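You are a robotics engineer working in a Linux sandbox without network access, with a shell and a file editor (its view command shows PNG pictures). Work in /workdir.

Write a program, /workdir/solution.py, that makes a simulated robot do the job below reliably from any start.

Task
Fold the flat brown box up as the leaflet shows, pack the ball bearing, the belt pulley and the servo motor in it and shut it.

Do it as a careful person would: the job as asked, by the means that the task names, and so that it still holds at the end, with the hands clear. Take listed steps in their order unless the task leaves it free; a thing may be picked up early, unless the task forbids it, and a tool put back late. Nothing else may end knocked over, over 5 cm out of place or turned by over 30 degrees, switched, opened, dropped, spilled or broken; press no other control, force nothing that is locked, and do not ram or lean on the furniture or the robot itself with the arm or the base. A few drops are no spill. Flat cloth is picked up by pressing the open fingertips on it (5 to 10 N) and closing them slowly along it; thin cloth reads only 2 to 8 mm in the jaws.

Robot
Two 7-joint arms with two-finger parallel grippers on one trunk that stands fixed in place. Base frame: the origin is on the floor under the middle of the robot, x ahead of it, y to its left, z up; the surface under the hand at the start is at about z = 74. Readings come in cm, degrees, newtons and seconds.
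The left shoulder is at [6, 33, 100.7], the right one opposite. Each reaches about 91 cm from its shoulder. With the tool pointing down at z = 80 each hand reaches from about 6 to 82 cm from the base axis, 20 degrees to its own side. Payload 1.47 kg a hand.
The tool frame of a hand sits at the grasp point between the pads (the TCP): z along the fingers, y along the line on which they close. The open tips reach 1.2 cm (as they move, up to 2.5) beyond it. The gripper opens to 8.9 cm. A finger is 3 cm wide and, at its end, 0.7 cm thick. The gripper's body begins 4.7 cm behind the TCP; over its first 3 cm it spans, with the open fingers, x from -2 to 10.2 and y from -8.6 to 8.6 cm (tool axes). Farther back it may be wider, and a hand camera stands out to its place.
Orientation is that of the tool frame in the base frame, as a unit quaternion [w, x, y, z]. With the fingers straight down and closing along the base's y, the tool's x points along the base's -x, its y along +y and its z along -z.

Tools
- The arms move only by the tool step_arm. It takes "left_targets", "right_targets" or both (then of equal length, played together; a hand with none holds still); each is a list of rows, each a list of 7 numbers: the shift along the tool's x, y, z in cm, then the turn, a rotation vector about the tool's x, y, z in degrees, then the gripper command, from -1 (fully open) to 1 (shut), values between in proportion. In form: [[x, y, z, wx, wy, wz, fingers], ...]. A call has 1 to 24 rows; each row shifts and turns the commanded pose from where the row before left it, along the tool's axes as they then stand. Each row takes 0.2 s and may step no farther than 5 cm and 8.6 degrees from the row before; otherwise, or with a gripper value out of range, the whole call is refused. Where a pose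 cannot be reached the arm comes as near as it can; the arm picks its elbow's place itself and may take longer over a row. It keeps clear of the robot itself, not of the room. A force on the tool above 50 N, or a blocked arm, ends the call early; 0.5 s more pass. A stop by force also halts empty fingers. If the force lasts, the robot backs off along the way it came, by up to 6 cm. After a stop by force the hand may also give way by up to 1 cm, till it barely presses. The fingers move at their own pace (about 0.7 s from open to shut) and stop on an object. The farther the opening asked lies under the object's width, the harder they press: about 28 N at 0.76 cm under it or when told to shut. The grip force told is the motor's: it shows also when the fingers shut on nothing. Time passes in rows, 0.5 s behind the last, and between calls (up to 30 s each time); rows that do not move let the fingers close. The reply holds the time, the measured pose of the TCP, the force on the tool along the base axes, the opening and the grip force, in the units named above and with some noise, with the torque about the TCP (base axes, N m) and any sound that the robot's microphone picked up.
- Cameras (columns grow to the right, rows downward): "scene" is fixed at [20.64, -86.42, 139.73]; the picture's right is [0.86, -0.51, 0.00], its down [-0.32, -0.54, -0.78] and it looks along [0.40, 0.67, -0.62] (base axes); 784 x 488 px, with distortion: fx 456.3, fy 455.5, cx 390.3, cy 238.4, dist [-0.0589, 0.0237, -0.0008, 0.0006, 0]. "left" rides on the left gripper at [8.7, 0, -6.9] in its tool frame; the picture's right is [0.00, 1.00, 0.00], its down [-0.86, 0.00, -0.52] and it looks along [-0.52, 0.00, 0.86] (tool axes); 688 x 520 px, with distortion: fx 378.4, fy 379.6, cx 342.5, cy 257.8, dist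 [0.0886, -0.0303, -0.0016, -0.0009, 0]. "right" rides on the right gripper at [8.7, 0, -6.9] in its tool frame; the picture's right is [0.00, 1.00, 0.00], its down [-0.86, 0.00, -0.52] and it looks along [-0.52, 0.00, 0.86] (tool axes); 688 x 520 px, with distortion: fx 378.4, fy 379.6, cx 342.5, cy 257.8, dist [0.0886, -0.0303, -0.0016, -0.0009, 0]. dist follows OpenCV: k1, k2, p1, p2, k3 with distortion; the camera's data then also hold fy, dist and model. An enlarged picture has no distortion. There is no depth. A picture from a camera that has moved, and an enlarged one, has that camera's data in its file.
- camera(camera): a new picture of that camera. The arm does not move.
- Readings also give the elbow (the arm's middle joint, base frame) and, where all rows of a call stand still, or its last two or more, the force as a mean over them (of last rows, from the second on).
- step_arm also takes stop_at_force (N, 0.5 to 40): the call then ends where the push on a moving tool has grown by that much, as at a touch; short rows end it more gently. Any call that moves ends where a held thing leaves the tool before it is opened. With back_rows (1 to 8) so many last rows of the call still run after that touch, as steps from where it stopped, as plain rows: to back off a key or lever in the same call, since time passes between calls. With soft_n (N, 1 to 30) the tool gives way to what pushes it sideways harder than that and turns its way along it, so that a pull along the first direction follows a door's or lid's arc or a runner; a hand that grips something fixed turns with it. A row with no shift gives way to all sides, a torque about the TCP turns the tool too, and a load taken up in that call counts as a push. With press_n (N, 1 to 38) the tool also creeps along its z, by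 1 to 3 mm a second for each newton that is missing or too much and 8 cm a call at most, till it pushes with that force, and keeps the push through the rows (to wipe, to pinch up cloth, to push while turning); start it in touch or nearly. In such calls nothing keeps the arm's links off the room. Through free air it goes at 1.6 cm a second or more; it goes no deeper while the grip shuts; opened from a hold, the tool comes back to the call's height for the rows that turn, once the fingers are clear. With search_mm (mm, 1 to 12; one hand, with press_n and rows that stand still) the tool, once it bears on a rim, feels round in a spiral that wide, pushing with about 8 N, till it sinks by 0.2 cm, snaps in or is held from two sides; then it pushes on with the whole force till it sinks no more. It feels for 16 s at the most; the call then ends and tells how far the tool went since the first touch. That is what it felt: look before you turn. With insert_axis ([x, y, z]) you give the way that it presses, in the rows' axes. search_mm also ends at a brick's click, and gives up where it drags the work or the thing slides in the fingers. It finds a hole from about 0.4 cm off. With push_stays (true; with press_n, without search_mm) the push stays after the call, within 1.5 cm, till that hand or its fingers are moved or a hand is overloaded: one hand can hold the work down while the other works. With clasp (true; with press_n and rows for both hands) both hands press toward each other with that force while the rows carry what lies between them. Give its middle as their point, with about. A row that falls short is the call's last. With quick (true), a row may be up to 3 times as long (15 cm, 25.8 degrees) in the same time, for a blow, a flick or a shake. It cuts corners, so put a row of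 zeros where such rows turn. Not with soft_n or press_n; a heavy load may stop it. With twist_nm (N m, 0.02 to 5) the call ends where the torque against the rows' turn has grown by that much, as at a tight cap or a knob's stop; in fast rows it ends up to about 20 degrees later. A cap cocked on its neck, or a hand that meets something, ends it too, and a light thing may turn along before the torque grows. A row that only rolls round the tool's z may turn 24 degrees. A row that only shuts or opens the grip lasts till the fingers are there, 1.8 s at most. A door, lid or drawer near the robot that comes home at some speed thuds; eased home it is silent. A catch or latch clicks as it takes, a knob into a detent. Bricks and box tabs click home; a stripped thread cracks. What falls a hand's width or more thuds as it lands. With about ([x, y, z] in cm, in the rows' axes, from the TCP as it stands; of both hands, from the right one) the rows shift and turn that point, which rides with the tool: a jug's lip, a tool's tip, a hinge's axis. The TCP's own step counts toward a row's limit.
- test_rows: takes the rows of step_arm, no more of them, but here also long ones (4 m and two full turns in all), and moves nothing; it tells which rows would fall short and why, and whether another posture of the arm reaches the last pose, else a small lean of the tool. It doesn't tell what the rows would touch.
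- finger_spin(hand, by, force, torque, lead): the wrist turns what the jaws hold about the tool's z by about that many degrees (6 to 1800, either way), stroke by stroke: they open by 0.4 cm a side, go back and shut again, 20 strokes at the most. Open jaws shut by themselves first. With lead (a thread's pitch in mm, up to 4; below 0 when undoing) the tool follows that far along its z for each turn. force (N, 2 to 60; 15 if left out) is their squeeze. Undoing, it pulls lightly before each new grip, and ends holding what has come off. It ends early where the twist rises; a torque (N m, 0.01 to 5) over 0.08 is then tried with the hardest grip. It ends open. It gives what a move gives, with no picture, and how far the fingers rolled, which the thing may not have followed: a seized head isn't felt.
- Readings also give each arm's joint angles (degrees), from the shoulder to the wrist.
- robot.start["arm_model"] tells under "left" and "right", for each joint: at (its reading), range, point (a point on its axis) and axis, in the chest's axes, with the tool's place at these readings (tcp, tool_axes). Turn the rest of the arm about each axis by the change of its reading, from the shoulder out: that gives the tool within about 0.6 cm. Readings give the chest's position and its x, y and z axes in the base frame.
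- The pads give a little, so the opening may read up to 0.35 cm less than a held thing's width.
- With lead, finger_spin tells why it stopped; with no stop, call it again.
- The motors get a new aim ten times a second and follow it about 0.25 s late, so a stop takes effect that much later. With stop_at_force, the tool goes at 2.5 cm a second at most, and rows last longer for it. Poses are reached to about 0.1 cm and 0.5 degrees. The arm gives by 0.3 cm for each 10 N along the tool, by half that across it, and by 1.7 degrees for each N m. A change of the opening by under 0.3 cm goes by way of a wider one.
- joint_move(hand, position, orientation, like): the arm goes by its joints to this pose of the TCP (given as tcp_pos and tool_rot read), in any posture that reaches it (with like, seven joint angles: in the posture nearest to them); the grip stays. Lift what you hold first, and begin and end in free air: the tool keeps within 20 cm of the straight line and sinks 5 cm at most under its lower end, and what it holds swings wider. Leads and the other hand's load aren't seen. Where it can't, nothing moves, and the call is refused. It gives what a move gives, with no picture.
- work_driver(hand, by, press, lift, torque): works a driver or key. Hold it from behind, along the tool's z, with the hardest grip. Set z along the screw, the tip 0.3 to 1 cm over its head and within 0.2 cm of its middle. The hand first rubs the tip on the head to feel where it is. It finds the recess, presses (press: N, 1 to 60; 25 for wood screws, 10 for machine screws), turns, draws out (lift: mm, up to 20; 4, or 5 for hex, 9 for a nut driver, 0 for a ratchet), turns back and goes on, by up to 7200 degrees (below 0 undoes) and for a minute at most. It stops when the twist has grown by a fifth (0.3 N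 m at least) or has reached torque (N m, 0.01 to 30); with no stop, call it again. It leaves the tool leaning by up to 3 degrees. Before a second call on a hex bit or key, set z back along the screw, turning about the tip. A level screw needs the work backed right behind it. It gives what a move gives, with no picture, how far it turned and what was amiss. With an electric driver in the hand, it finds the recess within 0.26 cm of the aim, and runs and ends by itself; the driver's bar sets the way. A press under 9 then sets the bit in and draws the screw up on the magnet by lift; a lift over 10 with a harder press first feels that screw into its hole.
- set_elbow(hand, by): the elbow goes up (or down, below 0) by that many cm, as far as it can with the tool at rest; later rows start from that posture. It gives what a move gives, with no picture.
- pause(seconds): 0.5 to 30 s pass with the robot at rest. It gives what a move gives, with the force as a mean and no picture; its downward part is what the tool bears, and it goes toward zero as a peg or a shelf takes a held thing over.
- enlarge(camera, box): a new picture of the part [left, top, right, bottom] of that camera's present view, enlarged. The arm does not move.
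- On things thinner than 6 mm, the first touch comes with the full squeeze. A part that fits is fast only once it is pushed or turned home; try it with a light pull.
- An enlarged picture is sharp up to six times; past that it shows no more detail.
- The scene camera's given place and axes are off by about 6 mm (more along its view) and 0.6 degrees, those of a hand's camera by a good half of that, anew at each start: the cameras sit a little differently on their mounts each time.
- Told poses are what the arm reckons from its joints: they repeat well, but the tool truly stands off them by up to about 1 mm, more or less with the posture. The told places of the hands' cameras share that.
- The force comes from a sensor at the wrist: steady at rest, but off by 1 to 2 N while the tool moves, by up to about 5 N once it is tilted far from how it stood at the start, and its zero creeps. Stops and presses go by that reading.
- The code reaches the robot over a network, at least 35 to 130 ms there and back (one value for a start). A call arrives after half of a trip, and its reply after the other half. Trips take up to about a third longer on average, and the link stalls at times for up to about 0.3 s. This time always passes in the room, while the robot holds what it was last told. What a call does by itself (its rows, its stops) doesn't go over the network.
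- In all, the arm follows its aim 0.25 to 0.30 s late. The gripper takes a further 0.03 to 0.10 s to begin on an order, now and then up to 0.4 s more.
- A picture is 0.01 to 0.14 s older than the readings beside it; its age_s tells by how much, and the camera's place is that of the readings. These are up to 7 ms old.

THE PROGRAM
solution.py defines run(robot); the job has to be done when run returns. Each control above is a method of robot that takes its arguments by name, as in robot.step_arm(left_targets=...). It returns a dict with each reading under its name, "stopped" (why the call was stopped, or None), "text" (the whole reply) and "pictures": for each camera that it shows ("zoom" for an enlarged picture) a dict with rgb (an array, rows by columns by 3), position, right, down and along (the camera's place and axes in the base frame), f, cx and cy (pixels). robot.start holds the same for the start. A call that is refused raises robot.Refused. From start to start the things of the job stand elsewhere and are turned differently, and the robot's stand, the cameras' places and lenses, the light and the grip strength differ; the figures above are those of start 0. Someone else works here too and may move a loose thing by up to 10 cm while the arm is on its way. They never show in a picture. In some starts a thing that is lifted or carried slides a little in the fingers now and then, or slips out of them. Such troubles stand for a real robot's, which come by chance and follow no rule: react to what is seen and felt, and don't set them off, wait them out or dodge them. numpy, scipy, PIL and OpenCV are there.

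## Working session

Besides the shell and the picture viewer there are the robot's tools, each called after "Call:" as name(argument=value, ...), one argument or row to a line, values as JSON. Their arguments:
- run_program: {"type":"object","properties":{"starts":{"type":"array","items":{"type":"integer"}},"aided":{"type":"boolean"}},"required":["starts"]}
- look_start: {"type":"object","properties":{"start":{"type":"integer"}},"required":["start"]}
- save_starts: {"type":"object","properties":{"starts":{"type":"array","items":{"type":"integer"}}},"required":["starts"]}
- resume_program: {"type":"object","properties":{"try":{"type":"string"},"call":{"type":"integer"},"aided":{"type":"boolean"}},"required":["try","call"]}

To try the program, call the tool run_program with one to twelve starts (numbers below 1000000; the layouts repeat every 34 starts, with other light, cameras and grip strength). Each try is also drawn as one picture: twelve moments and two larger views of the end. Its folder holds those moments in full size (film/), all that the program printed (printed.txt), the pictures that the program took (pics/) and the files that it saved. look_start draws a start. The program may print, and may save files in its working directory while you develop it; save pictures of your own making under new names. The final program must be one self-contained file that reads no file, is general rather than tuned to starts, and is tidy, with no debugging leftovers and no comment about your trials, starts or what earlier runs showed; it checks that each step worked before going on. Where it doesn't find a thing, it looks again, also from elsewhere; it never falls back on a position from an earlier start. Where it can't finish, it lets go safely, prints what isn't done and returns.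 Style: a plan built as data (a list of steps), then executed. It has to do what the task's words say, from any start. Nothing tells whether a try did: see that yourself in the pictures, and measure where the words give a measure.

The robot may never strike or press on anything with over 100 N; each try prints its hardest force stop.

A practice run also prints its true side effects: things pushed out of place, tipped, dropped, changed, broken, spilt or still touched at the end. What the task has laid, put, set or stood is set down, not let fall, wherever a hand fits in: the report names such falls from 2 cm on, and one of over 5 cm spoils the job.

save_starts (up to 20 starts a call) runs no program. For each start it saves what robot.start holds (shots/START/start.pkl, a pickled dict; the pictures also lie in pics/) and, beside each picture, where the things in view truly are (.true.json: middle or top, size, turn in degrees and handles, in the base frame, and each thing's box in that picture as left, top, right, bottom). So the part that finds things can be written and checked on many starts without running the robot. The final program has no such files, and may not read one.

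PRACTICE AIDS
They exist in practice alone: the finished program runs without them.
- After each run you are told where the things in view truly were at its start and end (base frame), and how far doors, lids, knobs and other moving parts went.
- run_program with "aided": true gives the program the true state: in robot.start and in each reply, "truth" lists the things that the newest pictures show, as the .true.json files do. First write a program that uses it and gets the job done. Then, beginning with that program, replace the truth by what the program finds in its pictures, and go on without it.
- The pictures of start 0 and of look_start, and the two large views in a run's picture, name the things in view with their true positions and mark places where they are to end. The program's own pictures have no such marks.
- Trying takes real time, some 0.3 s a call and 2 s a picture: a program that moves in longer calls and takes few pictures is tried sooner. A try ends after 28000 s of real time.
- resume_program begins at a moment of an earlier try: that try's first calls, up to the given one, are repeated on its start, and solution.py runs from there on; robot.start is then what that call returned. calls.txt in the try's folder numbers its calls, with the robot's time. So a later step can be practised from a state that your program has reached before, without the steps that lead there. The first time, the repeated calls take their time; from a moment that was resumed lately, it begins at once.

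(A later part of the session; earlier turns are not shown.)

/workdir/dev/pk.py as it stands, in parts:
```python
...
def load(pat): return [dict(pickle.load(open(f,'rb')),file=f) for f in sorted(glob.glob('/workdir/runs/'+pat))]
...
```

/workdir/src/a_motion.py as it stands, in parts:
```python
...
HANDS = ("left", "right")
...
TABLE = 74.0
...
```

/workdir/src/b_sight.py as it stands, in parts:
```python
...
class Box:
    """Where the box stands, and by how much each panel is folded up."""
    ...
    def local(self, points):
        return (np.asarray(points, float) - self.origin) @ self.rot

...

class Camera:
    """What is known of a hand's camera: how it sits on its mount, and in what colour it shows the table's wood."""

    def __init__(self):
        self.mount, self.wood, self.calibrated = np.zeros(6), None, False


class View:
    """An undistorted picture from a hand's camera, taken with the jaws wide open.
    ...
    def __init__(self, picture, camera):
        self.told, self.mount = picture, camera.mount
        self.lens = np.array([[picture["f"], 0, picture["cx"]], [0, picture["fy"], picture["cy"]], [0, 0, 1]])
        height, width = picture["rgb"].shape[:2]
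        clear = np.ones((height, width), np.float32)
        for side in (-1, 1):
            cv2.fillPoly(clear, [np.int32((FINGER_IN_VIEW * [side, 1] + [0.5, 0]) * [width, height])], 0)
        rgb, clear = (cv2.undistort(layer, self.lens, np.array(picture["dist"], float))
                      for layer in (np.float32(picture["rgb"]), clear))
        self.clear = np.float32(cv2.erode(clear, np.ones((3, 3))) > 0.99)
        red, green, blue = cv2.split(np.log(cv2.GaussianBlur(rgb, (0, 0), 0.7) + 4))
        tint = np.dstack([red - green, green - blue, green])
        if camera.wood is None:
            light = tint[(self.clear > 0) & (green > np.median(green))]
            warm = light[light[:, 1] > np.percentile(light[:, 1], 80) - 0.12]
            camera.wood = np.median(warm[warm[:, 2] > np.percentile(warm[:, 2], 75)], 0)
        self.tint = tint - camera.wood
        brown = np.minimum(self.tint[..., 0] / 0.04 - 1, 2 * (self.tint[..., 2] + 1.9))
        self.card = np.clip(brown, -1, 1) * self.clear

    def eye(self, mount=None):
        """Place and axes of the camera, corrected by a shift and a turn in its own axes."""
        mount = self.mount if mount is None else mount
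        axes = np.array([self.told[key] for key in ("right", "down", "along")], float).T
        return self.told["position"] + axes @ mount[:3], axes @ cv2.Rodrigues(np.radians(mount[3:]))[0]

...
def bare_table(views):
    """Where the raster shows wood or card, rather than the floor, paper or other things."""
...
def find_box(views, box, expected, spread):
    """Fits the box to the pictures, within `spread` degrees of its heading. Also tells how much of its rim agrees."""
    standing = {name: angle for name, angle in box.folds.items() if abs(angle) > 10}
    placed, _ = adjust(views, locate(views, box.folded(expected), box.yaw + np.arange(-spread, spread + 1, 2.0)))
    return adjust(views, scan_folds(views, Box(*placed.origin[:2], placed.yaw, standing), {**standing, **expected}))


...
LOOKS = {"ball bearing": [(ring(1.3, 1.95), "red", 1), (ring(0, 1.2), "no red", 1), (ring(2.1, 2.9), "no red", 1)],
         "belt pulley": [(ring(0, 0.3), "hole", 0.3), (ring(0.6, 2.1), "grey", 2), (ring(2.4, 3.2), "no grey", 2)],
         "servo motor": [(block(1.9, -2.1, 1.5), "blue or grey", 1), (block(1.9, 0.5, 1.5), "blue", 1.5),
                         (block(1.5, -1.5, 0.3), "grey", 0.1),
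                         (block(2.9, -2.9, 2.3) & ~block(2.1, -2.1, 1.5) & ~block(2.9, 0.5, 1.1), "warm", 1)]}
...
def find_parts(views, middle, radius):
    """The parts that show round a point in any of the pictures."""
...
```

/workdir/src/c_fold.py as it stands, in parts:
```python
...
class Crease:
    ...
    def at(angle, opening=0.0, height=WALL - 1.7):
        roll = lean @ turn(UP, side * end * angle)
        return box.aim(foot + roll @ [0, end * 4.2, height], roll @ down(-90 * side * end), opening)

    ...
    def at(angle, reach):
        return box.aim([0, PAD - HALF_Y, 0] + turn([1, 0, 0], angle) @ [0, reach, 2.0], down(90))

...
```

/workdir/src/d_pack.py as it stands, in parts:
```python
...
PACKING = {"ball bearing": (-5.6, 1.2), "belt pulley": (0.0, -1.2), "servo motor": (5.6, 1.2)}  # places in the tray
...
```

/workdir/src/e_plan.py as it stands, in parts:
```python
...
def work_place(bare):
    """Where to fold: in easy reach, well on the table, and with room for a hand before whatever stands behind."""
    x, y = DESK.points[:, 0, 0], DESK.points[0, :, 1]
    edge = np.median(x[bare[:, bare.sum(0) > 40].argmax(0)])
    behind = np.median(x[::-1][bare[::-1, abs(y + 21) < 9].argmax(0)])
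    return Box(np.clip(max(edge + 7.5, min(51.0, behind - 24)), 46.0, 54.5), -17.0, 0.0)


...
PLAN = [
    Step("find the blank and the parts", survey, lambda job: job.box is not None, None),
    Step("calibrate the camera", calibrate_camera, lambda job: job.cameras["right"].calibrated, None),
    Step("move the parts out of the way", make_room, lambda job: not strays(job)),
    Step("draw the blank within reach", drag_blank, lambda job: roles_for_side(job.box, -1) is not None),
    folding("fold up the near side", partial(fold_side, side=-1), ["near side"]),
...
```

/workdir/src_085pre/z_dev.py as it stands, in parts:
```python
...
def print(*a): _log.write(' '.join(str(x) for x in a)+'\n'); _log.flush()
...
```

```bash
cd /workdir; cat > dev/camtail.py <<'E'
import glob,numpy as np,cv2
from PIL import Image
R=[]
for f in glob.glob('shots/*/pics/000_*.png'):
    if 'scene' in f: continue
    a=np.float32(Image.open(f).convert('RGB')); g=a.mean(2)
    lap=np.abs(cv2.Laplacian(cv2.GaussianBlur(g,(0,0),0.8),cv2.CV_32F)); noise=np.median(np.abs(g-cv2.GaussianBlur(g,(0,0),1.5)))
    l=np.log(a.reshape(-1,3).mean(0))
    R.append((int(f.split('/')[1]),'right' in f,g.mean(),(a[...,0]>250).mean(),np.percentile(lap,99.5)/g.mean()*100,noise/g.mean()*100,l[0]-l[1],l[1]-l[2]))
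R=np.array(R); np.set_printoptions(precision=2,suppress=True,linewidth=150)
print(len(R))
for k,n in enumerate(['mean','clip','sharp','noise','red','yel']):
    o=np.argsort(R[:,2+k]); print(n,np.percentile(R[:,2+k],[5,50,95]),'low',[(int(r[0]),'lr'[int(r[1])],round(float(r[2+k]),2)) for r in R[o[:6]]],'high',[(int(r[0]),'lr'[int(r[1])],round(float(r[2+k]),2)) for r in R[o[-8:]]])
E
python dev/camtail.py
```

```text
268
mean [101.85 123.58 148.17] low [(341, 'l', 85.02), (21, 'r', 89.9), (379, 'r', 92.08), (302, 'r', 92.98), (21, 'l', 93.55), (390, 'r', 96.12)] high [(16, 'r', 152.02), (16, 'l', 156.04), (358, 'l', 158.08), (4, 'r', 158.93), (314, 'r', 163.29), (334, 'r', 170.17), (388, 'l', 179.65), (350, 'l', 185.6)]
clip [0.   0.   0.02] low [(3, 'l', 0.0), (3, 'r', 0.0), (28, 'r', 0.0), (308, 'r', 0.0), (391, 'l', 0.0), (357, 'l', 0.0)] high [(387, 'l', 0.04), (313, 'r', 0.05), (16, 'r', 0.06), (320, 'l', 0.06), (4, 'r', 0.08), (334, 'r', 0.11), (350, 'l', 0.33), (388, 'l', 0.4)]
sharp [15.74 24.57 33.99] low [(6, 'l', 13.05), (29, 'r', 13.32), (336, 'r', 13.37), (349, 'r', 13.54), (311, 'l', 14.2), (300, 'r', 14.58)] high [(378, 'r', 35.31), (354, 'l', 35.44), (326, 'r', 35.96), (376, 'r', 35.97), (345, 'r', 36.81), (383, 'r', 37.29), (343, 'l', 37.57), (320, 'r', 40.47)]
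noise [0.45 0.75 1.31] low [(321, 'l', 0.39), (336, 'l', 0.4), (334, 'l', 0.4), (364, 'l', 0.41), (6, 'l', 0.42), (344, 'l', 0.42)] high [(392, 'r', 1.37), (322, 'r', 1.38), (354, 'l', 1.39), (353, 'r', 1.41), (308, 'r', 1.44), (383, 'l', 1.48), (14, 'l', 1.49), (341, 'l', 1.65)]
red [0.02 0.1  0.18] low [(309, 'l', -0.05), (356, 'l', -0.04), (341, 'l', -0.0), (314, 'l', 0.01), (302, 'l', 0.01), (365, 'l', 0.01)] high [(20, 'r', 0.18), (394, 'r', 0.19), (366, 'r', 0.19), (367, 'r', 0.19), (370, 'r', 0.2), (319, 'r', 0.2), (369, 'r', 0.21), (10, 'r', 0.22)]
yel [0.13 0.22 0.31] low [(356, 'l', 0.04), (341, 'l', 0.08), (309, 'l', 0.08), (12, 'l', 0.09), (338, 'l', 0.1), (327, 'l', 0.1)] high [(355, 'r', 0.32), (363, 'r', 0.32), (369, 'r', 0.33), (328, 'r', 0.33), (20, 'r', 0.33), (345, 'r', 0.34), (302, 'r', 0.34), (306, 'r', 0.34)]
```

```bash
cd /workdir; python - <<'E'
import cv2,numpy as np
fs=[(350,'left'),(388,'left'),(334,'right'),(341,'left'),(356,'left'),(309,'left')]
im=[cv2.resize(cv2.imread(f'shots/{s}/pics/000_{h}.png'),None,fx=.65,fy=.65,interpolation=cv2.INTER_AREA) for s,h in fs]
cv2.imwrite('v_tail.png',np.vstack([np.hstack(im[:3]),np.hstack(im[3:])]))
E
```

```text
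(no output)
```

View /workdir/v_tail.png

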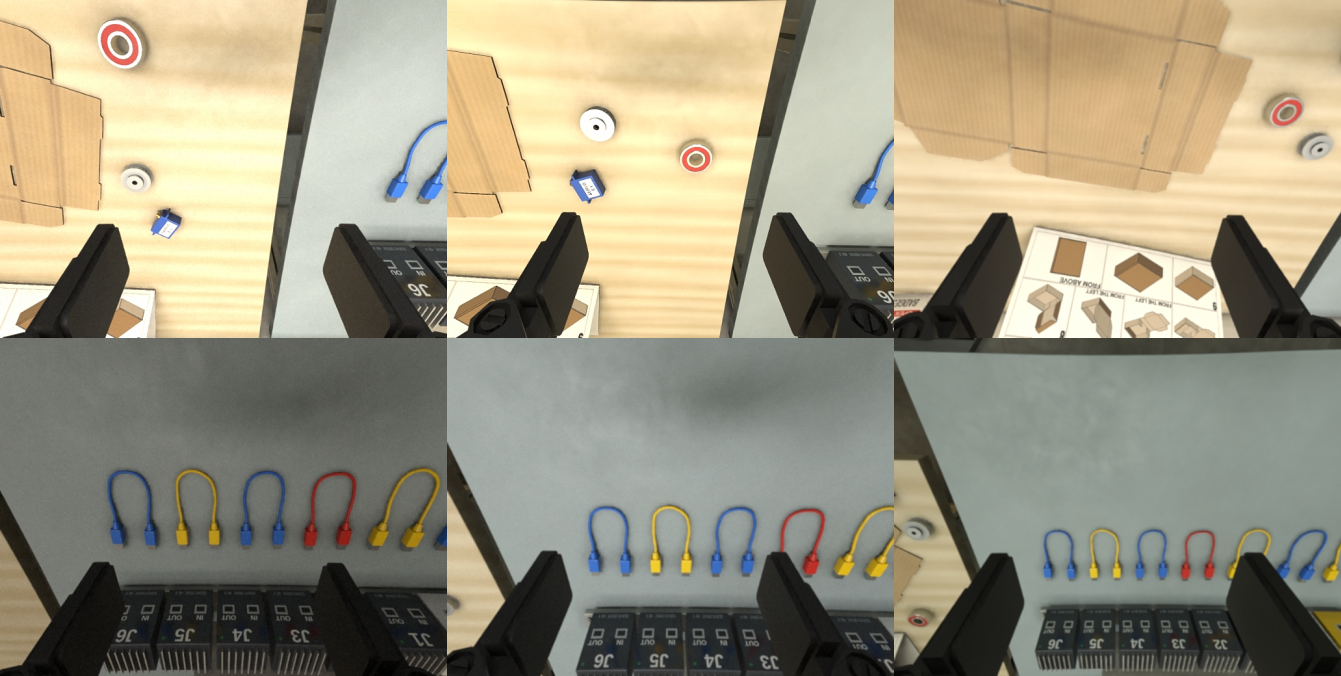

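```bash
cd /workdir; nproc; cat > dev/gain.py <<'E'
import os; os.environ['OMP_NUM_THREADS']=os.environ['OPENBLAS_NUM_THREADS']='1'
import sys,pickle,glob,numpy as np,cv2,itertools
from multiprocessing import Pool
cv2.setNumThreads(1)
SRC=sys.argv[1]; TARGET=float(sys.argv[2]); pats=sys.argv[3].split(',')
exec(''.join(open(f).read() for f in sorted(glob.glob(f'/workdir/{SRC}/[a-y]*_*.py'))))
NAMES={'left side':'far side','right side':'near side','left front ear':'far front ear','right front ear':'near front ear','left back ear':'far back ear','right back ear':'near back ear','front wall':'front wall','wall top':'wall top','inner wall':'inner wall','back wall':'back wall','lid':'lid','left lid wing':'far wing','right lid wing':'near wing','lid flap':'flap'}
def tb(T):
    b=T['flat brown box']; return Box(b['centre'][0],b['centre'][1],(b['yaw']%360)-180,{n:T[k]['now'] for k,n in NAMES.items() if k in T})
def one(d):
    P=[pickle.load(open(f,'rb')) for f in sorted(glob.glob(d+'/*.pkl'))]
    cams={h:Camera() for h in HANDS}; gain={}; out=[]; stats=[]
    for h in HANDS:
        p=next(p for p in P if p['hand']==h); c=Camera(); View(p,c); gain[h]=TARGET/(np.exp(c.wood[2])-4) if TARGET else 1.0
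    for p in P:
        p['rgb']=np.uint8(np.clip(np.float32(p['rgb'])*gain[p['hand']]+0.5,0,255)); p['view']=View(p,cams[p['hand']]); p['view'].mount=p['mount']
    prev=None
    for step,g in itertools.groupby(P,key=lambda p:p['step']):
        g=list(g); i=int(step[1:]); T=g[-1]['truth']; t=tb(T)
        def checkparts(parts,T,need,tag):
            for n in LOOKS:
                if n in parts:
                    e=np.linalg.norm(parts[n].at[:2]-T[n]['centre'][:2]); dy=(parts[n].yaw-T[n]['yaw']+180)%360-180 if n=='servo motor' else 0
                    if e>0.9 or abs(dy)>12: out.append(f'{tag} {n} off {e:.1f} {dy:.0f}')
                elif n in need: out.append(f'{tag} {n} missing')
        if i==0:
            V=[p['view'] for p in g[:3]]; b,s=find_box(V,Box(62,2,0.0),{},180); checkparts(find_parts(V,(58,6),36),T,LOOKS,'s0')
            bare=bare_table(V); out.append(f'place {work_place(bare).origin[0]} bare {bare.sum()}')
        else:
            for p in g:
                if p['hand']=='left':
                    pos,ax=p['view'].eye(); mid=pos+ax[:,2]*(TABLE-pos[2])/ax[2,2]
                    need=[n for n in LOOKS if np.linalg.norm(mid[:2]-p['truth'][n]['centre'][:2])<3]
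                    checkparts(find_parts([p['view']],mid,16),p['truth'],need,step+'L')
            V=[p['view'] for p in g if p['hand']=='right'][-3 if i in(1,15) else -2:]
            if not V: continue
            b,s=find_box(V,Box(*t.origin[:2],round(t.yaw),prev.folds),PLAN[i].expected or {},10)
            if 12<=i<=14: checkparts(find_parts(V,t.origin,18),T,list(PACKING)[:i-11],step)
        e=t.local(b.origin); dy=(b.yaw-t.yaw+180)%360-180; stats.append((s,np.abs(e).max(),abs(dy)))
        bad=[f'{n}={b.folds[n]:.0f}/{t.folds[n]:.0f}' for n in (PLAN[i].expected or {}) if n not in('wall top','inner wall','flap') and abs(b.folds[n]-t.folds[n])>(14 if 'ear' in n.split() else 8 if n!='lid' else 6)]
        if s<0.8 or np.abs(e).max()>0.55 or abs(dy)>1.5 or bad: out.append(f'{step} share {s:.2f} d {e[0]:.2f} {e[1]:.2f} {dy:.1f} '+' '.join(bad))
        prev=b
    return d,out,stats,[np.round(cams[h].wood[:2],3).tolist() for h in HANDS]
if __name__=='__main__':
    ds=[d for p in pats for d in sorted(glob.glob('runs/'+p+'*'))]; S=[]
    with Pool(os.cpu_count()) as pool:
        for d,out,stats,w in pool.imap(one,ds):
            S+=stats; print(d[5:],w,'; '.join(out)[:420],flush=True)
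    S=np.array(S); print('share',np.percentile(S[:,0],[0,5,50]).round(2),'err',np.percentile(S[:,1],[50,95,100]).round(2),'yaw',np.percentile(S[:,2],[50,95,100]).round(2))
E
time python dev/gain.py src 0 085
```

```text
2
085_start139 [[0.08100000023841858, 0.14399999380111694], [0.08399999886751175, 0.1459999978542328]] place 51.0 bare 20400
085_start142 [[0.08699999749660492, 0.1899999976158142], [0.13300000131130219, 0.24799999594688416]] place 51.0 bare 16824
085_start145 [[0.09000000357627869, 0.1850000023841858], [0.13500000536441803, 0.22499999403953552]] place 51.0 bare 15214
085_start151 [[0.10899999737739563, 0.19099999964237213], [0.10000000149011612, 0.2070000022649765]] place 51.0 bare 16959
085_start156 [[0.06199999898672104, 0.1860000044107437], [0.07999999821186066, 0.1850000023841858]] place 50.0 bare 19725
085_start157 [[0.1080000028014183, 0.20800000429153442], [0.08900000154972076, 0.21400000154972076]] place 54.5 bare 14216; s2L servo motor off 1.6 174; s13L servo motor off 1.1 96
085_start163 [[0.11800000071525574, 0.1809999942779541], [0.12099999934434891, 0.24699999392032623]] place 47.5 bare 17023
085_start166 [[0.10499999672174454, 0.17000000178813934], [0.07400000095367432, 0.15299999713897705]] place 51.0 bare 18799; s0 share 0.99 d -0.03 -0.59 0.3 
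085_start169 [[0.09399999678134918, 0.19900000095367432], [0.09300000220537186, 0.21400000154972076]] place 51.0 bare 20304
085_start190 [[0.11400000005960464, 0.23000000417232513], [0.06599999964237213, 0.2070000022649765]] place 50.0 bare 19937
085_start197 [[0.1289999932050705, 0.2639999985694885], [0.0010000000474974513, 0.2619999945163727]] place 47.0 bare 15444; s1 share 0.47 d 0.12 0.02 0.2 
085_start231 [[0.10700000077486038, 0.20999999344348907], [0.10199999809265137, 0.19499999284744263]] place 47.5 bare 17232; s12L servo motor off 1.7 1
share [0.47 0.97 0.99] err [0.13 0.29 0.59] yaw [0.24 0.76 0.98]
real	2m30.621s
user	4m37.868s
sys	0m1.889s
```

```bash
cd /workdir; cp -r src src_085; python - <<'E'
s=open('src/b_sight.py').read()
a=s[s.index("        red, green, blue = cv2.split(np.log(cv2.GaussianBlur"):s.index("        brown = np.minimum")]
b='''        rgb = cv2.GaussianBlur(rgb, (0, 0), 0.7)
        red, green, blue = cv2.split(np.log(rgb + 4))
        tint, burnt = np.dstack([red - green, green - blue, green]), rgb[..., 0] > BURNT
        if camera.wood is None:
            camera.wood = wood_tint(tint, (self.clear > 0) & (green > np.median(green)), burnt)
        self.tint = tint - camera.wood
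        self.tint[burnt, 0] = np.maximum(self.tint[burnt, 0], RED_PER_YELLOW * self.tint[burnt, 1])
'''
s=s.replace(a,b)
s=s.replace('''

class Camera:''','''BURNT = 248  # above this, a pixel's red is cut off by overexposure
RED_PER_YELLOW = 0.75  # from wood to card, redness grows by this share of the yellowness, which outlasts overexposure


def wood_tint(tint, light, burnt):
    """The tint of the table, which is the lightest of the warm things in a picture."""
    warm = light & (tint[..., 1] > np.percentile(tint[light, 1], 80) - 0.12)
    lightest = warm & (tint[..., 2] >= np.percentile(tint[warm, 2], 75))
    wood, intact = np.median(tint[lightest], 0), tint[warm & ~burnt]
    if burnt[lightest].mean() > 0.2 and len(intact) > 500:
        wood[0] = np.median(intact[:, 0] - RED_PER_YELLOW * (intact[:, 1] - wood[1]))
    return wood


class Camera:''')
open('src/b_sight.py','w').write(s)
E
sed -i 's/\[np.round(cams\[h\].wood\[:2\],3).tolist() for h in HANDS\]/" ".join("%.3f,%.3f"%tuple(cams[h].wood[:2]) for h in HANDS)/' dev/gain.py
python dev/gain.py src 0 085_start197,085_start231; python dev/gain.py src 262 085_start1[3-6],085_start231
```

```text
085_start197 0.129,0.264 0.111,0.262 place 47.0 bare 15444
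085_start231 0.107,0.210 0.102,0.195 place 47.5 bare 17232; s12L servo motor off 1.7 1
share [0.98 0.99 1.  ] err [0.07 0.19 0.28] yaw [0.27 0.49 0.6 ]
085_start139 0.057,0.120 0.060,0.135 place 51.0 bare 20146; s0 share 0.69 d 0.17 0.06 0.8 ; s5 share 0.64 d 0.08 -0.14 0.1 ; s6 share 0.69 d 0.02 -0.15 -0.2 ; s7 share 0.72 d 0.05 -0.06 0.3 ; s8 share 0.67 d 0.03 -0.12 0.2 ; s9 share 0.70 d -0.03 0.06 0.4 ; s11 share 0.46 d 0.16 -0.10 0.0 near wing=84/93; s12 share 0.65 d -0.11 -0.20 0.5 ; s13 share 0.65 d 0.03 -0.13 0.4 ; s14 share 0.71 d -0.06 -0.11 0.5 ; s15 share 0.64 d 0.22 -0.46 0.1 
085_start142 0.061,0.171 0.133,0.263 place 51.0 bare 14988; s0 share 0.64 d -0.09 -0.03 -0.2 ; s12 belt pulley off 52.4 0
085_start145 0.059,0.163 0.124,0.232 place 51.0 bare 15151; s0 share 0.38 d 0.14 0.25 0.2 
085_start151 0.073,0.171 0.103,0.221 place 51.0 bare 16722; s0 share 0.49 d 0.15 -0.12 -0.5 
085_start156 0.033,0.166 0.072,0.187 place 50.0 bare 16373; s0 share 0.75 d 0.48 -0.18 0.2 ; s1 share 0.79 d 0.22 0.03 -0.2 
085_start157 0.120,0.230 0.102,0.223 place 54.5 bare 8838; s2L servo motor off 1.6 174; s13L servo motor off 1.1 96
085_start163 0.084,0.157 0.117,0.262 place 47.5 bare 15997; s0 share 0.68 d 0.28 -0.02 0.7 
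085_start166 0.082,0.154 0.082,0.167 place 51.0 bare 17737; s0 share 0.66 d -0.10 -0.57 0.3 
085_start169 0.063,0.181 0.062,0.192 place 51.0 bare 20296; s0 share 0.46 d -0.05 0.13 -0.4 ; s1 share 0.50 d -0.12 0.07 0.3 ; s2 share 0.71 d 0.01 -0.10 -0.4 ; s4 share 0.67 d 0.01 -0.08 -0.3 ; s5 share 0.75 d 0.01 -0.07 -0.1 ; s6 share 0.53 d 0.02 -0.09 -0.2 ; s7 share 0.70 d 0.12 0.02 -0.1 ; s8 share 0.61 d 0.09 0.01 -0.1 ; s9 share 0.53 d 0.00 -0.04 -0.5 ; s10 share 0.58 d 0.22 0.00 -0.7 ; s11 share 0.47 d 0.33 -0.10 -0.5 ; s12 share 0.48 d 0.20 -0.
085_start231 0.075,0.184 0.099,0.204 place 47.5 bare 14865; s0 share 0.79 d 0.03 0.10 0.2 ; s12L servo motor off 1.7 1
share [0.37 0.49 0.97] err [0.15 0.32 0.57] yaw [0.29 0.79 0.93]
```

```bash
cd /workdir; cat > dev/reftest.py <<'E'
import sys,pickle,glob,os,numpy as np,cv2
exec(''.join(open(f).read() for f in sorted(glob.glob('/workdir/src/[a-y]*_*.py'))))
D=[];seen=set()
for d in sorted(glob.glob('runs/0[6-9]*_start*'),reverse=True):
    st=int(d.split('start')[1]); fs=sorted(glob.glob(d+'/0[1-2]_s0_*.pkl'))
    if st in seen or len(fs)<2 or st in(197,124): continue
    seen.add(st)
    for f in fs:
        p=pickle.load(open(f,'rb')); c=Camera(); v=View(p,c)
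        rgb=cv2.undistort(np.float32(p['rgb']),v.lens,np.array(p['dist'],float))[::2,::2].copy()
        D.append((st,p['hand'],rgb,v.clear[::2,::2]>0,c.wood))
pickle.dump(D,open('/tmp/ref.pkl','wb')); print(len(D))
E
python dev/reftest.py; cat > /tmp/rt.py <<'E'
import pickle,numpy as np,cv2
D=pickle.load(open('/tmp/ref.pkl','rb'))
def prep(rgb,clear,g):
    rgb=cv2.GaussianBlur(np.minimum(rgb*g,255),(0,0),0.5); r,gr,b=cv2.split(np.log(rgb+4)); t=np.dstack([r-gr,gr-b,gr])
    light=clear&(gr>np.median(gr)); return t[light],rgb[light]
def A(t,rgb):
    warm=t[:,1]>np.percentile(t[:,1],80)-0.12; t,rgb=t[warm],rgb[warm]
    sel=(t[:,2]>=min(np.percentile(t[:,2],75),np.log(242)))&(rgb[:,1]<250)
    w=np.median(t[sel],0); intact=t[rgb[:,0]<250]
    if (rgb[sel,0]>250).mean()>0.2 and len(intact)>100: w[0]=np.median(intact[:,0]-0.085*(intact[:,1]-w[1]>0.055))
    return w
def B(t,rgb):
    warm=t[:,1]>np.percentile(t[:,1],80)-0.12; t,rgb=t[warm],rgb[warm]
    sel=(t[:,2]>=min(np.percentile(t[:,2],75),np.log(242)))&(rgb[:,1]<250)
    w=np.median(t[sel],0); intact=t[rgb[:,0]<250]
    if (rgb[sel,0]>250).mean()>0.2 and len(intact)>100: w[0]=np.median(intact[:,0]-0.75*(intact[:,1]-w[1]))
    return w
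np.set_printoptions(precision=3,suppress=True,linewidth=170)
for T in (0,225,240,250,262,275,290):
    for f in (A,B):
        E=np.array([f(*prep(rgb,c,T/(np.exp(w[2])-4) if T else 1))[:2]-w[:2] for s,h,rgb,c,w in D])
        print(T,f.__name__,'red',np.percentile(E[:,0],[0,5,50,95,100]),'yel',np.percentile(E[:,1],[0,5,50,95,100]))
E
python /tmp/rt.py
```

```text
104
0 A red [-0.    -0.     0.     0.     0.012] yel [-0. -0.  0.  0.  0.]
0 B red [-0.    -0.     0.     0.     0.004] yel [-0. -0.  0.  0.  0.]
225 A red [-0.01  -0.006  0.003  0.009  0.013] yel [0.    0.001 0.001 0.004 0.007]
225 B red [-0.015 -0.013 -0.006  0.002  0.014] yel [0.    0.001 0.001 0.004 0.007]
240 A red [-0.01  -0.006  0.003  0.01   0.015] yel [0.001 0.001 0.003 0.006 0.008]
240 B red [-0.02  -0.016 -0.009  0.008  0.018] yel [0.001 0.001 0.003 0.006 0.008]
250 A red [-0.074 -0.008  0.003  0.01   0.016] yel [0.004 0.007 0.01  0.015 0.019]
250 B red [-0.072 -0.016 -0.005  0.014  0.027] yel [0.004 0.007 0.01  0.015 0.019]
262 A red [-0.142 -0.062  0.002  0.014  0.02 ] yel [0.009 0.012 0.026 0.036 0.04 ]
262 B red [-0.134 -0.046  0.007  0.029  0.045] yel [0.009 0.012 0.026 0.036 0.04 ]
275 A red [-0.18  -0.121 -0.004  0.013  0.1  ] yel [0.011 0.018 0.038 0.076 0.104]
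275 B red [-0.146 -0.091 -0.001  0.029  0.102] yel [0.011 0.018 0.038 0.076 0.104]
290 A red [-0.184 -0.13  -0.067  0.006  0.086] yel [0.012 0.028 0.053 0.112 0.123]
290 B red [-0.129 -0.092 -0.028  0.026  0.098] yel [0.012 0.028 0.053 0.112 0.123]
```

```bash
cd /workdir; cat > /tmp/rt2.py <<'E'
exec(open('/tmp/rt.py').read().split('def A')[0])
def mk(lo,split,mix):
  def A(t,rgb):
    warm=t[:,1]>np.percentile(t[:,1],80)-0.12; t,rgb=t[warm],rgb[warm]
    sel=(t[:,2]>=np.percentile(t[:,2],75))
    w=np.median(t[sel],0)
    if (rgb[sel,0]>250).mean()>0.2:
        band=(rgb[:,1]<250)&(t[:,2]>=min(w[2],np.log(242)))
        y=np.median(t[band,1]); w[1]+=mix*(y-w[1])
        intact=t[(rgb[:,0]<250)&(t[:,1]>y+lo)]
        if len(intact)>100: w[0]=np.median(intact[:,0]-0.085*(intact[:,1]-y>split))
    return w
  return A
def C(t,rgb):
    warm=t[:,1]>np.percentile(t[:,1],80)-0.12; t,rgb=t[warm],rgb[warm]
    sel=(t[:,2]>=np.percentile(t[:,2],75))
    w=np.median(t[sel],0)
    intact=t[(rgb[:,0]<250)&(t[:,1]>w[1])]
    if (rgb[sel,0]>250).mean()>0.2 and len(intact)>100: w[0]=np.median(intact[:,0]-0.085*(intact[:,1]-w[1]>0.075))
    return w
np.set_printoptions(precision=3,suppress=True,linewidth=170)
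for T in (0,235,250,262,275,290):
    for n,f in (('A',mk(-0.03,0.05,0.5)),('A2',mk(-0.01,0.045,0.5)),('C',C)):
        E=np.array([f(*prep(rgb,c,T/(np.exp(w[2])-4) if T else 1))[:2]-w[:2] for s,h,rgb,c,w in D])
        print(T,n,'red',np.percentile(E[:,0],[0,5,50,95,100]),'yel',np.percentile(E[:,1],[0,5,50,95,100]),'bad',(abs(E[:,0])>0.022).sum())
E
python /tmp/rt2.py
```

```text
0 A red [-0.    -0.     0.     0.     0.012] yel [-0.002 -0.     0.     0.     0.   ] bad 0
0 A2 red [-0.    -0.     0.     0.     0.011] yel [-0.002 -0.     0.     0.     0.   ] bad 0
0 C red [-0.    -0.     0.     0.     0.014] yel [-0. -0.  0.  0.  0.] bad 0
235 A red [-0.017 -0.008  0.002  0.008  0.014] yel [-0.003 -0.002 -0.     0.003  0.004] bad 0
235 A2 red [-0.054 -0.008  0.001  0.006  0.014] yel [-0.003 -0.002 -0.     0.003  0.004] bad 1
235 C red [-0.01  -0.007  0.006  0.013  0.015] yel [0.    0.001 0.002 0.005 0.008] bad 0
250 A red [-0.076 -0.01   0.003  0.009  0.016] yel [0.002 0.004 0.006 0.011 0.016] bad 3
250 A2 red [-0.065 -0.01   0.002  0.009  0.016] yel [0.002 0.004 0.006 0.011 0.016] bad 4
250 C red [-0.033 -0.007  0.005  0.013  0.02 ] yel [-0.001 -0.     0.001  0.008  0.012] bad 1
262 A red [-0.142 -0.065  0.002  0.012  0.019] yel [-0.003  0.     0.006  0.026  0.03 ] bad 9
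262 A2 red [-0.15  -0.06   0.002  0.012  0.018] yel [-0.003  0.     0.006  0.026  0.03 ] bad 12
262 C red [-0.15  -0.062  0.001  0.012  0.021] yel [-0.025 -0.024 -0.013  0.017  0.024] bad 9
275 A red [-0.179 -0.133 -0.     0.015  0.018] yel [-0.016 -0.01   0.005  0.035  0.072] bad 31
275 A2 red [-0.197 -0.138  0.     0.017  0.025] yel [-0.016 -0.01   0.005  0.035  0.072] bad 32
275 C red [-0.179 -0.137 -0.017  0.02   0.099] yel [-0.049 -0.043 -0.029  0.028  0.085] bad 54
290 A red [-0.197 -0.14  -0.079  0.007  0.101] yel [-0.021 -0.012  0.013  0.103  0.114] bad 82
290 A2 red [-0.197 -0.14  -0.087  0.009  0.103] yel [-0.021 -0.012  0.013  0.103  0.114] bad 87
290 C red [-0.187 -0.148 -0.086  0.006  0.105] yel [-0.067 -0.061 -0.028  0.102  0.119] bad 94
```

```bash
cd /workdir; cat > /tmp/rt3.py <<'E'
exec(open('/tmp/rt2.py').read().split('np.set_print')[0])
np.set_printoptions(precision=3,suppress=True,linewidth=170)
# per-pixel statistics of finger tint against the wood's
S=np.array([np.log(cv2.blur(rgb,(9,9))+0.5) for s,h,rgb,c,w in D if rgb.shape==D[0][2].shape]); W=np.array([w for s,h,rgb,c,w in D if rgb.shape==D[0][2].shape])
print(S.shape)
e=S[...,0]-S[...,1]-W[:,0,None,None]; sd=e.std(0); y=(S[...,1]-S[...,2]-W[:,1,None,None]).std(0)
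cv2.imwrite('v_fsd.png',cv2.resize(np.hstack([np.uint8(np.clip(sd*5000,0,255)),np.uint8(np.clip(y*5000,0,255)),np.uint8(np.clip(np.exp(S[...,1]).mean(0)*2,0,255))]),None,fx=1.3,fy=1.3))
fm=~D[0][3]; print('best',np.percentile(sd[fm],[1,10,50]),np.percentile(y[fm],[1,10,50]))
for s,h,rgb,c,w in D:
    t,r=prep(rgb,c,262/(np.exp(w[2])-4)); E=C(t,r)[:2]-w[:2]
    if abs(E[0])>0.022:
        warm=t[:,1]>np.percentile(t[:,1],80)-0.12; print(s,h,E,w,((r[:,0]<250)&warm&(t[:,1]>w[1]+E[1])).sum())
E
python /tmp/rt3.py
```

```text
(104, 260, 344, 3)
best [0.009 0.014 0.031] [0.016 0.022 0.038]
134 left [-0.042 -0.019] [0.146 0.214 5.168] 989
104 right [-0.068 -0.022] [0.138 0.227 5.276] 614
104 left [-0.068 -0.01 ] [0.155 0.235 5.252] 431
128 left [-0.063 -0.022] [0.156 0.25  5.161] 845
127 right [-0.091 -0.01 ] [0.158 0.273 5.175] 278
127 left [-0.15   0.011] [0.165 0.286 5.133] 61
125 right [-0.041  0.   ] [0.14  0.229 5.169] 356
111 left [-0.058 -0.021] [0.134 0.269 5.298] 972
4 left [-0.137 -0.018] [0.197 0.265 5.287] 284
```

```bash
cd /workdir; cat > /tmp/rt4.py <<'E'
import pickle,numpy as np,cv2
D=pickle.load(open('/tmp/ref.pkl','rb'))
np.set_printoptions(precision=3,suppress=True,linewidth=170)
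H,W=D[0][3].shape
def mask(poly):
    m=np.zeros((H,W),np.uint8)
    for side in(-1,1): cv2.fillPoly(m,[np.int32((np.array(poly)*[side,1]+[0.5,0])*[W,H])],1)
    return m>0
for name,m in (('old',mask([(0.27,0.72),(0.31,0.72),(0.40,0.9),(0.36,0.95),(0.27,0.95)])),('pad',mask([(0.225,0.72),(0.25,0.72),(0.30,0.92),(0.26,0.95)])),('all',~D[0][3]&mask([(0,0),(.45,0),(.45,.95),(0,.95)]))):
    for stat in ('mean','median','dark'):
        E=[]
        for s,h,rgb,c,w in D:
            px=rgb[m]
            if stat=='dark': px=px[px[:,1]<np.percentile(px[:,1],60)]
            l=np.log(px.mean(0)) if stat!='median' else None
            r=l[0]-l[1] if l is not None else np.median(np.log((cv2.blur(rgb,(3,3))[m]+.5))@[1,-1,0])
            E.append(w[0]-r)
        E=np.array(E); print(name,stat,np.median(E).round(3),E.std().round(3),np.percentile(E-np.median(E),[0,5,95,100]))
E
python /tmp/rt4.py
```

```text
old mean 0.032 0.014 [-0.033 -0.017  0.03   0.049]
old median 0.035 0.013 [-0.039 -0.02   0.021  0.034]
old dark 0.018 0.017 [-0.039 -0.022  0.036  0.047]
pad mean 0.017 0.017 [-0.035 -0.027  0.03   0.046]
pad median 0.019 0.02 [-0.037 -0.031  0.036  0.055]
pad dark 0.01 0.019 [-0.036 -0.028  0.04   0.056]
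all mean 0.033 0.026 [-0.054 -0.043  0.034  0.036]
all median 0.038 0.012 [-0.034 -0.025  0.019  0.027]
all dark 0.026 0.013 [-0.034 -0.02   0.025  0.038]
```

```bash
cd /workdir; python - <<'E'
s=open('src/b_sight.py').read()
a=s[s.index("BURNT = 248"):s.index("class Camera:")]
b='''BURNT = 250  # above this, a pixel's red is cut off by overexposure
CARD_RED, CARD_YELLOW, FINGER_RED = 0.085, 0.11, -0.038  # how much redder or yellower than the wood these are


def wood_tint(tint, clear, burnt):
    """The tint of the table, which is the lightest of the warm things in a picture.

    Where the table is overexposed, its redness is taken from what is not: wood in shade and card, or else the fingers.
    """
    redness, yellowness, lightness = cv2.split(tint)
    light = clear & (lightness > np.median(lightness))
    warm = light & (yellowness > np.percentile(yellowness[light], 80) - 0.12)
    lightest = warm & (lightness >= np.percentile(lightness[warm], 75))
    wood = np.median(tint[lightest], 0)
    if burnt[lightest].mean() > 0.2:
        intact, card = warm & ~burnt & (yellowness > wood[1]), yellowness > wood[1] + 0.7 * CARD_YELLOW
        if intact.sum() > 6000:
            wood[0] = np.median((redness - CARD_RED * card)[intact])
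        else:
            wood[0] = np.median(redness[~clear & (lightness > 2.5)]) - FINGER_RED
    return wood


'''
s=s.replace(a,b)
s=s.replace("wood_tint(tint, (self.clear > 0) & (green > np.median(green)), burnt)","wood_tint(tint, self.clear > 0, burnt)")
s=s.replace("RED_PER_YELLOW * self.tint[burnt, 1]","self.tint[burnt, 1] * CARD_RED / CARD_YELLOW")
open('src/b_sight.py','w').write(s)
E
cat > /tmp/rt5.py <<'E'
import sys,pickle,glob,os,numpy as np,cv2
exec(''.join(open(f).read() for f in sorted(glob.glob('/workdir/src/[a-y]*_*.py'))))
np.set_printoptions(precision=3,suppress=True,linewidth=170)
seen=set();E={T:[] for T in (240,250,262,275)};F=[]
for d in sorted(glob.glob('runs/0[6-9]*_start*'),reverse=True):
    st=int(d.split('start')[1]); fs=sorted(glob.glob(d+'/0[1-2]_s0_*.pkl'))
    if st in seen or len(fs)<2 or st in(124,): continue
    seen.add(st)
    for f in fs:
        p=pickle.load(open(f,'rb')); c=Camera(); v=View(p,c); w=c.wood
        if st==197: t=v.tint+w; print(197,w,np.median(t[...,0][(v.clear==0)&(t[...,2]>2.5)])); continue
        for T in E:
            q=dict(p,rgb=np.uint8(np.clip(p['rgb']*(T/(np.exp(w[2])-4))+.5,0,255))); c=Camera(); v=View(q,c); E[T].append(c.wood[:2]-w[:2])
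            if T==262: t=v.tint+c.wood; F.append(np.median(t[...,0][(v.clear==0)&(t[...,2]>2.5)])-w[0])
for T,e in E.items(): e=np.array(e); print(T,np.percentile(e[:,0],[0,5,50,95,100]),np.percentile(e[:,1],[0,5,50,95,100]),(abs(e[:,0])>0.022).sum())
print('finger',np.percentile(F,[0,5,50,95,100]))
E
python /tmp/rt5.py
```

```text
197 [0.122 0.262 5.554] 0.085472584
197 [0.129 0.264 5.273] 0.090589285
240 [-0.012 -0.007  0.006  0.012  0.016] [0.    0.    0.001 0.006 0.008] 0
250 [-0.012 -0.007  0.005  0.014  0.021] [-0.002 -0.001  0.001  0.008  0.013] 0
262 [-0.023 -0.011  0.002  0.014  0.031] [-0.026 -0.024 -0.014  0.018  0.024] 2
275 [-0.068 -0.015 -0.001  0.01   0.1  ] [-0.053 -0.045 -0.028  0.029  0.084] 5
finger [-0.067 -0.055 -0.04  -0.02  -0.015]
```

```bash
cd /workdir; python dev/gain.py src 262 085_start1[3-6],085_start231 | cut -c1-330; python dev/gain.py src 0 085_start197; python dev/gain.py src 90 085_start1[3-5] | cut -c1-330
```

```text
085_start139 0.082,0.120 0.090,0.135 place 51.0 bare 20146; s0 share 0.80 d -0.02 0.03 0.6 
085_start142 0.090,0.171 0.126,0.263 place 51.0 bare 14988; s0 share 0.75 d -0.12 0.05 -0.0 ; s12 belt pulley off 52.4 0
085_start145 0.092,0.163 0.131,0.232 place 51.0 bare 15151; s0 share 0.72 d 0.06 0.19 0.2 
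085_start151 0.093,0.171 0.106,0.221 place 51.0 bare 16722; s0 share 0.50 d 0.14 -0.15 -0.5 
085_start156 0.067,0.166 0.083,0.187 place 50.0 bare 16373; s0 share 0.76 d 0.39 -0.08 0.4 
085_start157 0.113,0.230 0.088,0.223 place 54.5 bare 8838; s2L servo motor off 1.6 174; s13L servo motor off 1.1 96
085_start163 0.118,0.157 0.117,0.262 place 47.5 bare 15997; s0 share 0.70 d 0.27 -0.06 0.7 
085_start166 0.108,0.154 0.078,0.167 place 51.0 bare 17737; s0 share 0.74 d -0.04 -0.61 0.2 
085_start169 0.093,0.181 0.098,0.192 place 51.0 bare 20296; s0 share 0.75 d -0.11 0.18 -0.0 ; s1 share 0.61 d -0.08 0.12 -0.1 ; s2 share 0.72 d 0.02 -0.08 -0.4 ; s4 share 0.67 d 0.01 -0.03 -0.4 ; s5 share 0.75 d 0.02 -0.09 -0.1 ; s6 share 0.56 d 0.03 -0.10 -0.3 ; s7 share 0.76 d 0.13 -0.04 -0.1 ; s8 share 0.70 d 0.07 -0.11 -0.1 
085_start231 0.105,0.184 0.099,0.204 place 47.5 bare 14865; s12L servo motor off 1.7 1
share [0.5  0.68 0.98] err [0.14 0.28 0.61] yaw [0.28 0.79 1.06]
085_start197 0.129,0.264 0.122,0.262 place 47.0 bare 15444
share [0.98 0.98 0.99] err [0.17 0.27 0.28] yaw [0.39 0.4  0.4 ]
085_start139 0.076,0.143 0.082,0.143 place 51.0 bare 20413
085_start142 0.086,0.185 0.126,0.234 place 51.0 bare 16849
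085_start145 0.088,0.182 0.131,0.213 place 51.0 bare 15283
085_start151 0.106,0.185 0.097,0.199 place 51.0 bare 16978
085_start156 0.060,0.184 0.079,0.181 place 50.0 bare 19732
085_start157 0.103,0.200 0.086,0.202 place 54.5 bare 14243; s2L servo motor off 1.4 169; s13L servo motor off 1.1 96
share [0.92 0.98 0.99] err [0.15 0.26 0.38] yaw [0.27 0.91 0.96]
```

```bash
cd /workdir; sed -n '/^== 11/,/^== 12/p' runs/085_start163/log.txt | cut -c1-200 | sed -n '18,75p'
```

```text
219 mv L[0.02 8.01 11.18] box[0.2 -1.3 4.4]-1/29 Efn=90
220 mv L[0.05 -18.44 16.03] Ebf=83 Ebn=83 BW=29
221 touch L[-0.08 -18.59 1.22] 
222 touch L[-0.01 -18.52 0.56] 
223 press R[-0.05 -27.11 0.40]F[-2.0 -3.4 7.7] 
224 mv R[-0.21 -26.98 8.10]F[-0.6 -1.7 -2.1] 
225 mv R[-14.97 -38.06 11.95] 
226 mv R[-16.29 -22.81 10.19] 
227 mv R[-16.52 -21.53 10.02] 
228 touch R[-16.32 -21.41 3.06] 
229 press L[0.00 -18.54 0.38]F[6.0 -1.8 26.1] 
230 mv R[-16.37 -21.54 2.95] 
231 touch R[-16.42 -21.44 0.61] 
232 touch R[-16.47 -21.54 -0.30] box[0.1 -1.3 4.4]-1/29 
233 mv R[-16.37 -21.54 0.12] 
234 touch R[-15.80 -21.51 0.02] Wn=-1
235 mv R[-16.03 -21.45 0.30] 
236 touch R[-16.06 -21.52 -0.53] 
237 mv R[-15.79 -21.56 -0.44]F[-7.9 -0.2 0.8] Wn=0
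238 mv R[-15.79 -21.57 -0.47]F[-11.6 0.0 1.1] Wn=-1
239 mv R[-15.77 -21.57 0.21]F[-10.5 1.1 -1.3] Wn=8
240 mv R[-15.65 -21.55 0.86]F[-13.5 1.2 -1.4] Wn=16
241 mv R[-15.38 -21.56 1.58]F[-15.0 0.7 2.1] Wn=26
242 mv R[-14.78 -21.58 2.52]F[-13.8 -0.3 5.4] Wn=41
243 mv R[-16.91 -21.60 0.39] q[52,-19,-50,171,-36,26,-145] Wn=17
244 mv R[-8.14 -25.96 0.71]F[-18.1 -0.5 28.2] q[97,-3,-97,156,-6,24,-174] Wn=172
245 mv L[0.07 -18.54 0.51]F[-0.4 1.7 3.4] R[-7.91 -25.96 0.74]F[-8.0 1.3 13.7] q[98,-3,-98,155,-7,25,-174] box[0.2 -1.2 4.3]-1/29  STOP stopped in row 2 (right hand): the force on the tool passed its 
time: 540.6
left_tcp_pos: [47.24, -23.33, 76.54]
left_tool_rot: [0.276, 0.942, 0.175, 0.076]
left_wrist_force: [-0.4, 1.7, 3.4]
left_wrist_torque: [0.02, 0.09, -0.02]
left_width: 0.0
left_finger_force: 21.4
left_joint angles: [35.1, 48.3, 17.1, 98.8, -28.7, 2.9, 92.3]
left_elbow: [25.7, 17.21, 116.42]
right_tcp_pos: [39.95, -32.04, 77.17]
right_tool_rot: [-0.002, -0.004, 1.0, -0.001]
right_wrist_force: [-8.0, 1.2, 13.7]
right_wrist_torque: [0.02, -0.11, 0.02]
right_width: 0.0
right_finger_force: 21.8
right_joint angles: [98.5, -2.9, -98.2, 155.4, -7.3, 24.6, -173.6]
right_elbow: [11.5, -34.51, 129.91]
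right joints allow a turn about the tool's z of: [350.0, -40.0]
chest position: [-0.04, 0.03, 100.69]
chest axes: [[1.0, 0.0, 0.0005], [0.0, 1.0, -0.0002], [-0.0005, 0.0002, 1.0]]
stops so far: 1, the hardest at 55 N
stopped in row 2 (right hand): the force on the tool passed its limit at 55 N (the readings are from after the stop); the commanded pose is now the measured one
Trouble in 'raise the back wall and fold the lid's wings and flap': stopped in row 2 (right hand): the force on the tool passed its limit at 55 N (the readings are from after the stop); the commanded 
246 mv L[-0.02 -18.70 13.82] R[-7.75 -26.01 0.75]F[-2.1 0.9 7.7] q[99,-3,-98,156,-8,24,-174] box[0.2 -1.2 4.3]-1/28 Ebf=82 Ebn=82 BW=28
247 mv R[-7.90 -26.00 13.92] box[-0.3 0.3 0.1]7/0 BW=25 LID=-1 Wn=101
248 mv L[-5.73 -10.42 19.85] R[-17.87 -26.20 19.96] 
249 mv L[0.02 3.83 15.98] 
250 touch L[-0.02 7.48 7.44] 
251 mv L[0.03 7.51 19.29] w8.89 
252 jm L[-3.12 31.99 23.97] q[9,-17,2,130,0,66,10] w8.89 
253 mv R[-17.92 -26.15 21.11] w8.89 
```

```bash
cd /workdir; for s in 169 190 157 231; do echo $s; sed -n '/^== 11/,/^== 12/p' runs/085_start$s/log.txt | grep -B1 -A2 -m1 'Wn=17[0-9]' | cut -c1-170; done; for d in runs/08[045]_*; do sed -n '/^== 11/,/^== 12/p' $d/log.txt | grep -m1 'Wn=17[0-9]' | grep -o 'F\[[^]]*\]' | tr '\n' ' '; done
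```

```text
169
256 mv R[-16.61 -21.49 0.34] Wn=15
257 mv R[-7.81 -26.02 0.75]F[-2.3 0.3 6.0] Wn=172
258 mv R[-7.80 -26.00 0.68]F[-11.8 -0.9 25.9] 
259 mv R[-13.41 -26.00 9.80] Wn=93
190
239 mv R[-16.72 -21.49 0.35] Wn=14
240 mv R[-8.03 -25.97 0.68]F[-4.8 0.6 9.8] Wn=172
241 mv R[-8.02 -25.97 0.64]F[-11.4 -2.0 23.4] 
242 mv R[-13.28 -25.98 9.73] Wn=93
157
277 mv R[-16.78 -21.56 0.39] q[41,-2,-32,159,-2,23,-168] Wn=16
278 mv R[-8.13 -25.86 0.66]F[-4.1 -0.1 3.8] BW=30 Wn=172
279 mv R[-8.12 -25.87 0.61]F[-9.6 -0.7 16.3] 
280 mv R[-13.60 -25.91 9.77] Wn=94
231
256 mv R[-16.73 -21.56 0.38] q[53,-19,-50,171,-35,26,-144] Wn=16
257 mv R[-7.93 -25.93 0.69]F[-5.7 1.8 8.9] q[72,-2,-71,157,-4,23,-175] Wn=172
258 mv L[-0.00 -18.52 0.56]F[-0.9 1.6 3.8] R[-7.56 -25.96 0.76]F[-8.4 0.6 13.3] q[91,-4,-92,156,-11,24,-169]  STOP stopped in row 2 (right hand): the force on the tool pa
time: 568.5
F[-10.6 -0.8 20.7] F[-12.4 -1.1 26.0] F[-10.2 -0.6 24.6] F[3.9 -0.4 27.9] F[-10.0 -1.2 21.8] F[-11.4 -2.7 25.5] F[-10.1 -0.8 22.9] F[-9.0 0.9 16.1] F[-11.7 -1.1 25.8] F[-11.2 -0.9 25.5] F[-10.4 -1.2 22.3] F[-10.5 -1.3 23.3] F[-11.7 -2.0 26.6] F[-4.2 -0.9 9.5] F[5.1 -1.0 27.6] F[-4.5 0.4 10.0] F[-3.8 -1.1 9.5] F[5.0 -1.6 28.1] F[-3.7 -0.0 9.4] F[-5.1 0.1 10.9] F[-5.8 -0.1 10.1] F[-1.4 0.6 4.9] F[-3.7 -0.2 8.3] F[-3.8 -0.7 7.7] F[-1.8 0.2 5.7] F[-4.6 -0.4 8.7] F[-0.9 -1.0 6.2] F[4.4 0.5 28.8] F[-2.0 -0.4 5.9] F[-2.1 0.5 6.4] F[-4.4 -0.0 8.3] F[-4.1 -0.1 3.8] F[-18.1 -0.5 28.2] F[-0.6 1.8 5.7] F[-2.3 0.3 6.0] F[-4.8 0.6 9.8] F[-5.7 1.8 8.9] 
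```

```bash
cd /workdir; cat > /tmp/show.py <<'E'
import sys,pickle,glob,numpy as np,cv2
exec(''.join(open(f).read() for f in sorted(glob.glob('/workdir/src/[a-y]*_*.py'))))
rows=[]
for spec in sys.argv[2:]:
    d,k=spec.split(':'); P=[pickle.load(open(f,'rb')) for f in sorted(glob.glob('runs/'+d+'/*.pkl'))[:int(k)]]
    p=P[-1]; first=next(q for q in P if q['hand']==p['hand']); c=Camera(); View(first,c); g=float(sys.argv[1])/(np.exp(c.wood[2])-4); c=Camera()
    for q in (first,p): v=View(dict(q,rgb=np.uint8(np.clip(q['rgb']*g+.5,0,255))),c)
    cc=np.uint8((v.card+1)*127); r=np.uint8(np.clip(128+v.tint[...,1]*800,0,255))
    rows.append(np.hstack([v.told['rgb'][...,::-1],cv2.cvtColor(cc,cv2.COLOR_GRAY2BGR),cv2.cvtColor(r,cv2.COLOR_GRAY2BGR)]))
cv2.imwrite('/workdir/v_show.png',cv2.resize(np.vstack(rows),None,fx=0.6,fy=0.6,interpolation=cv2.INTER_AREA))
E
python /tmp/show.py 262 085_start151:3 085_start169:5 085_start163:3
```

```text
(no output)
```

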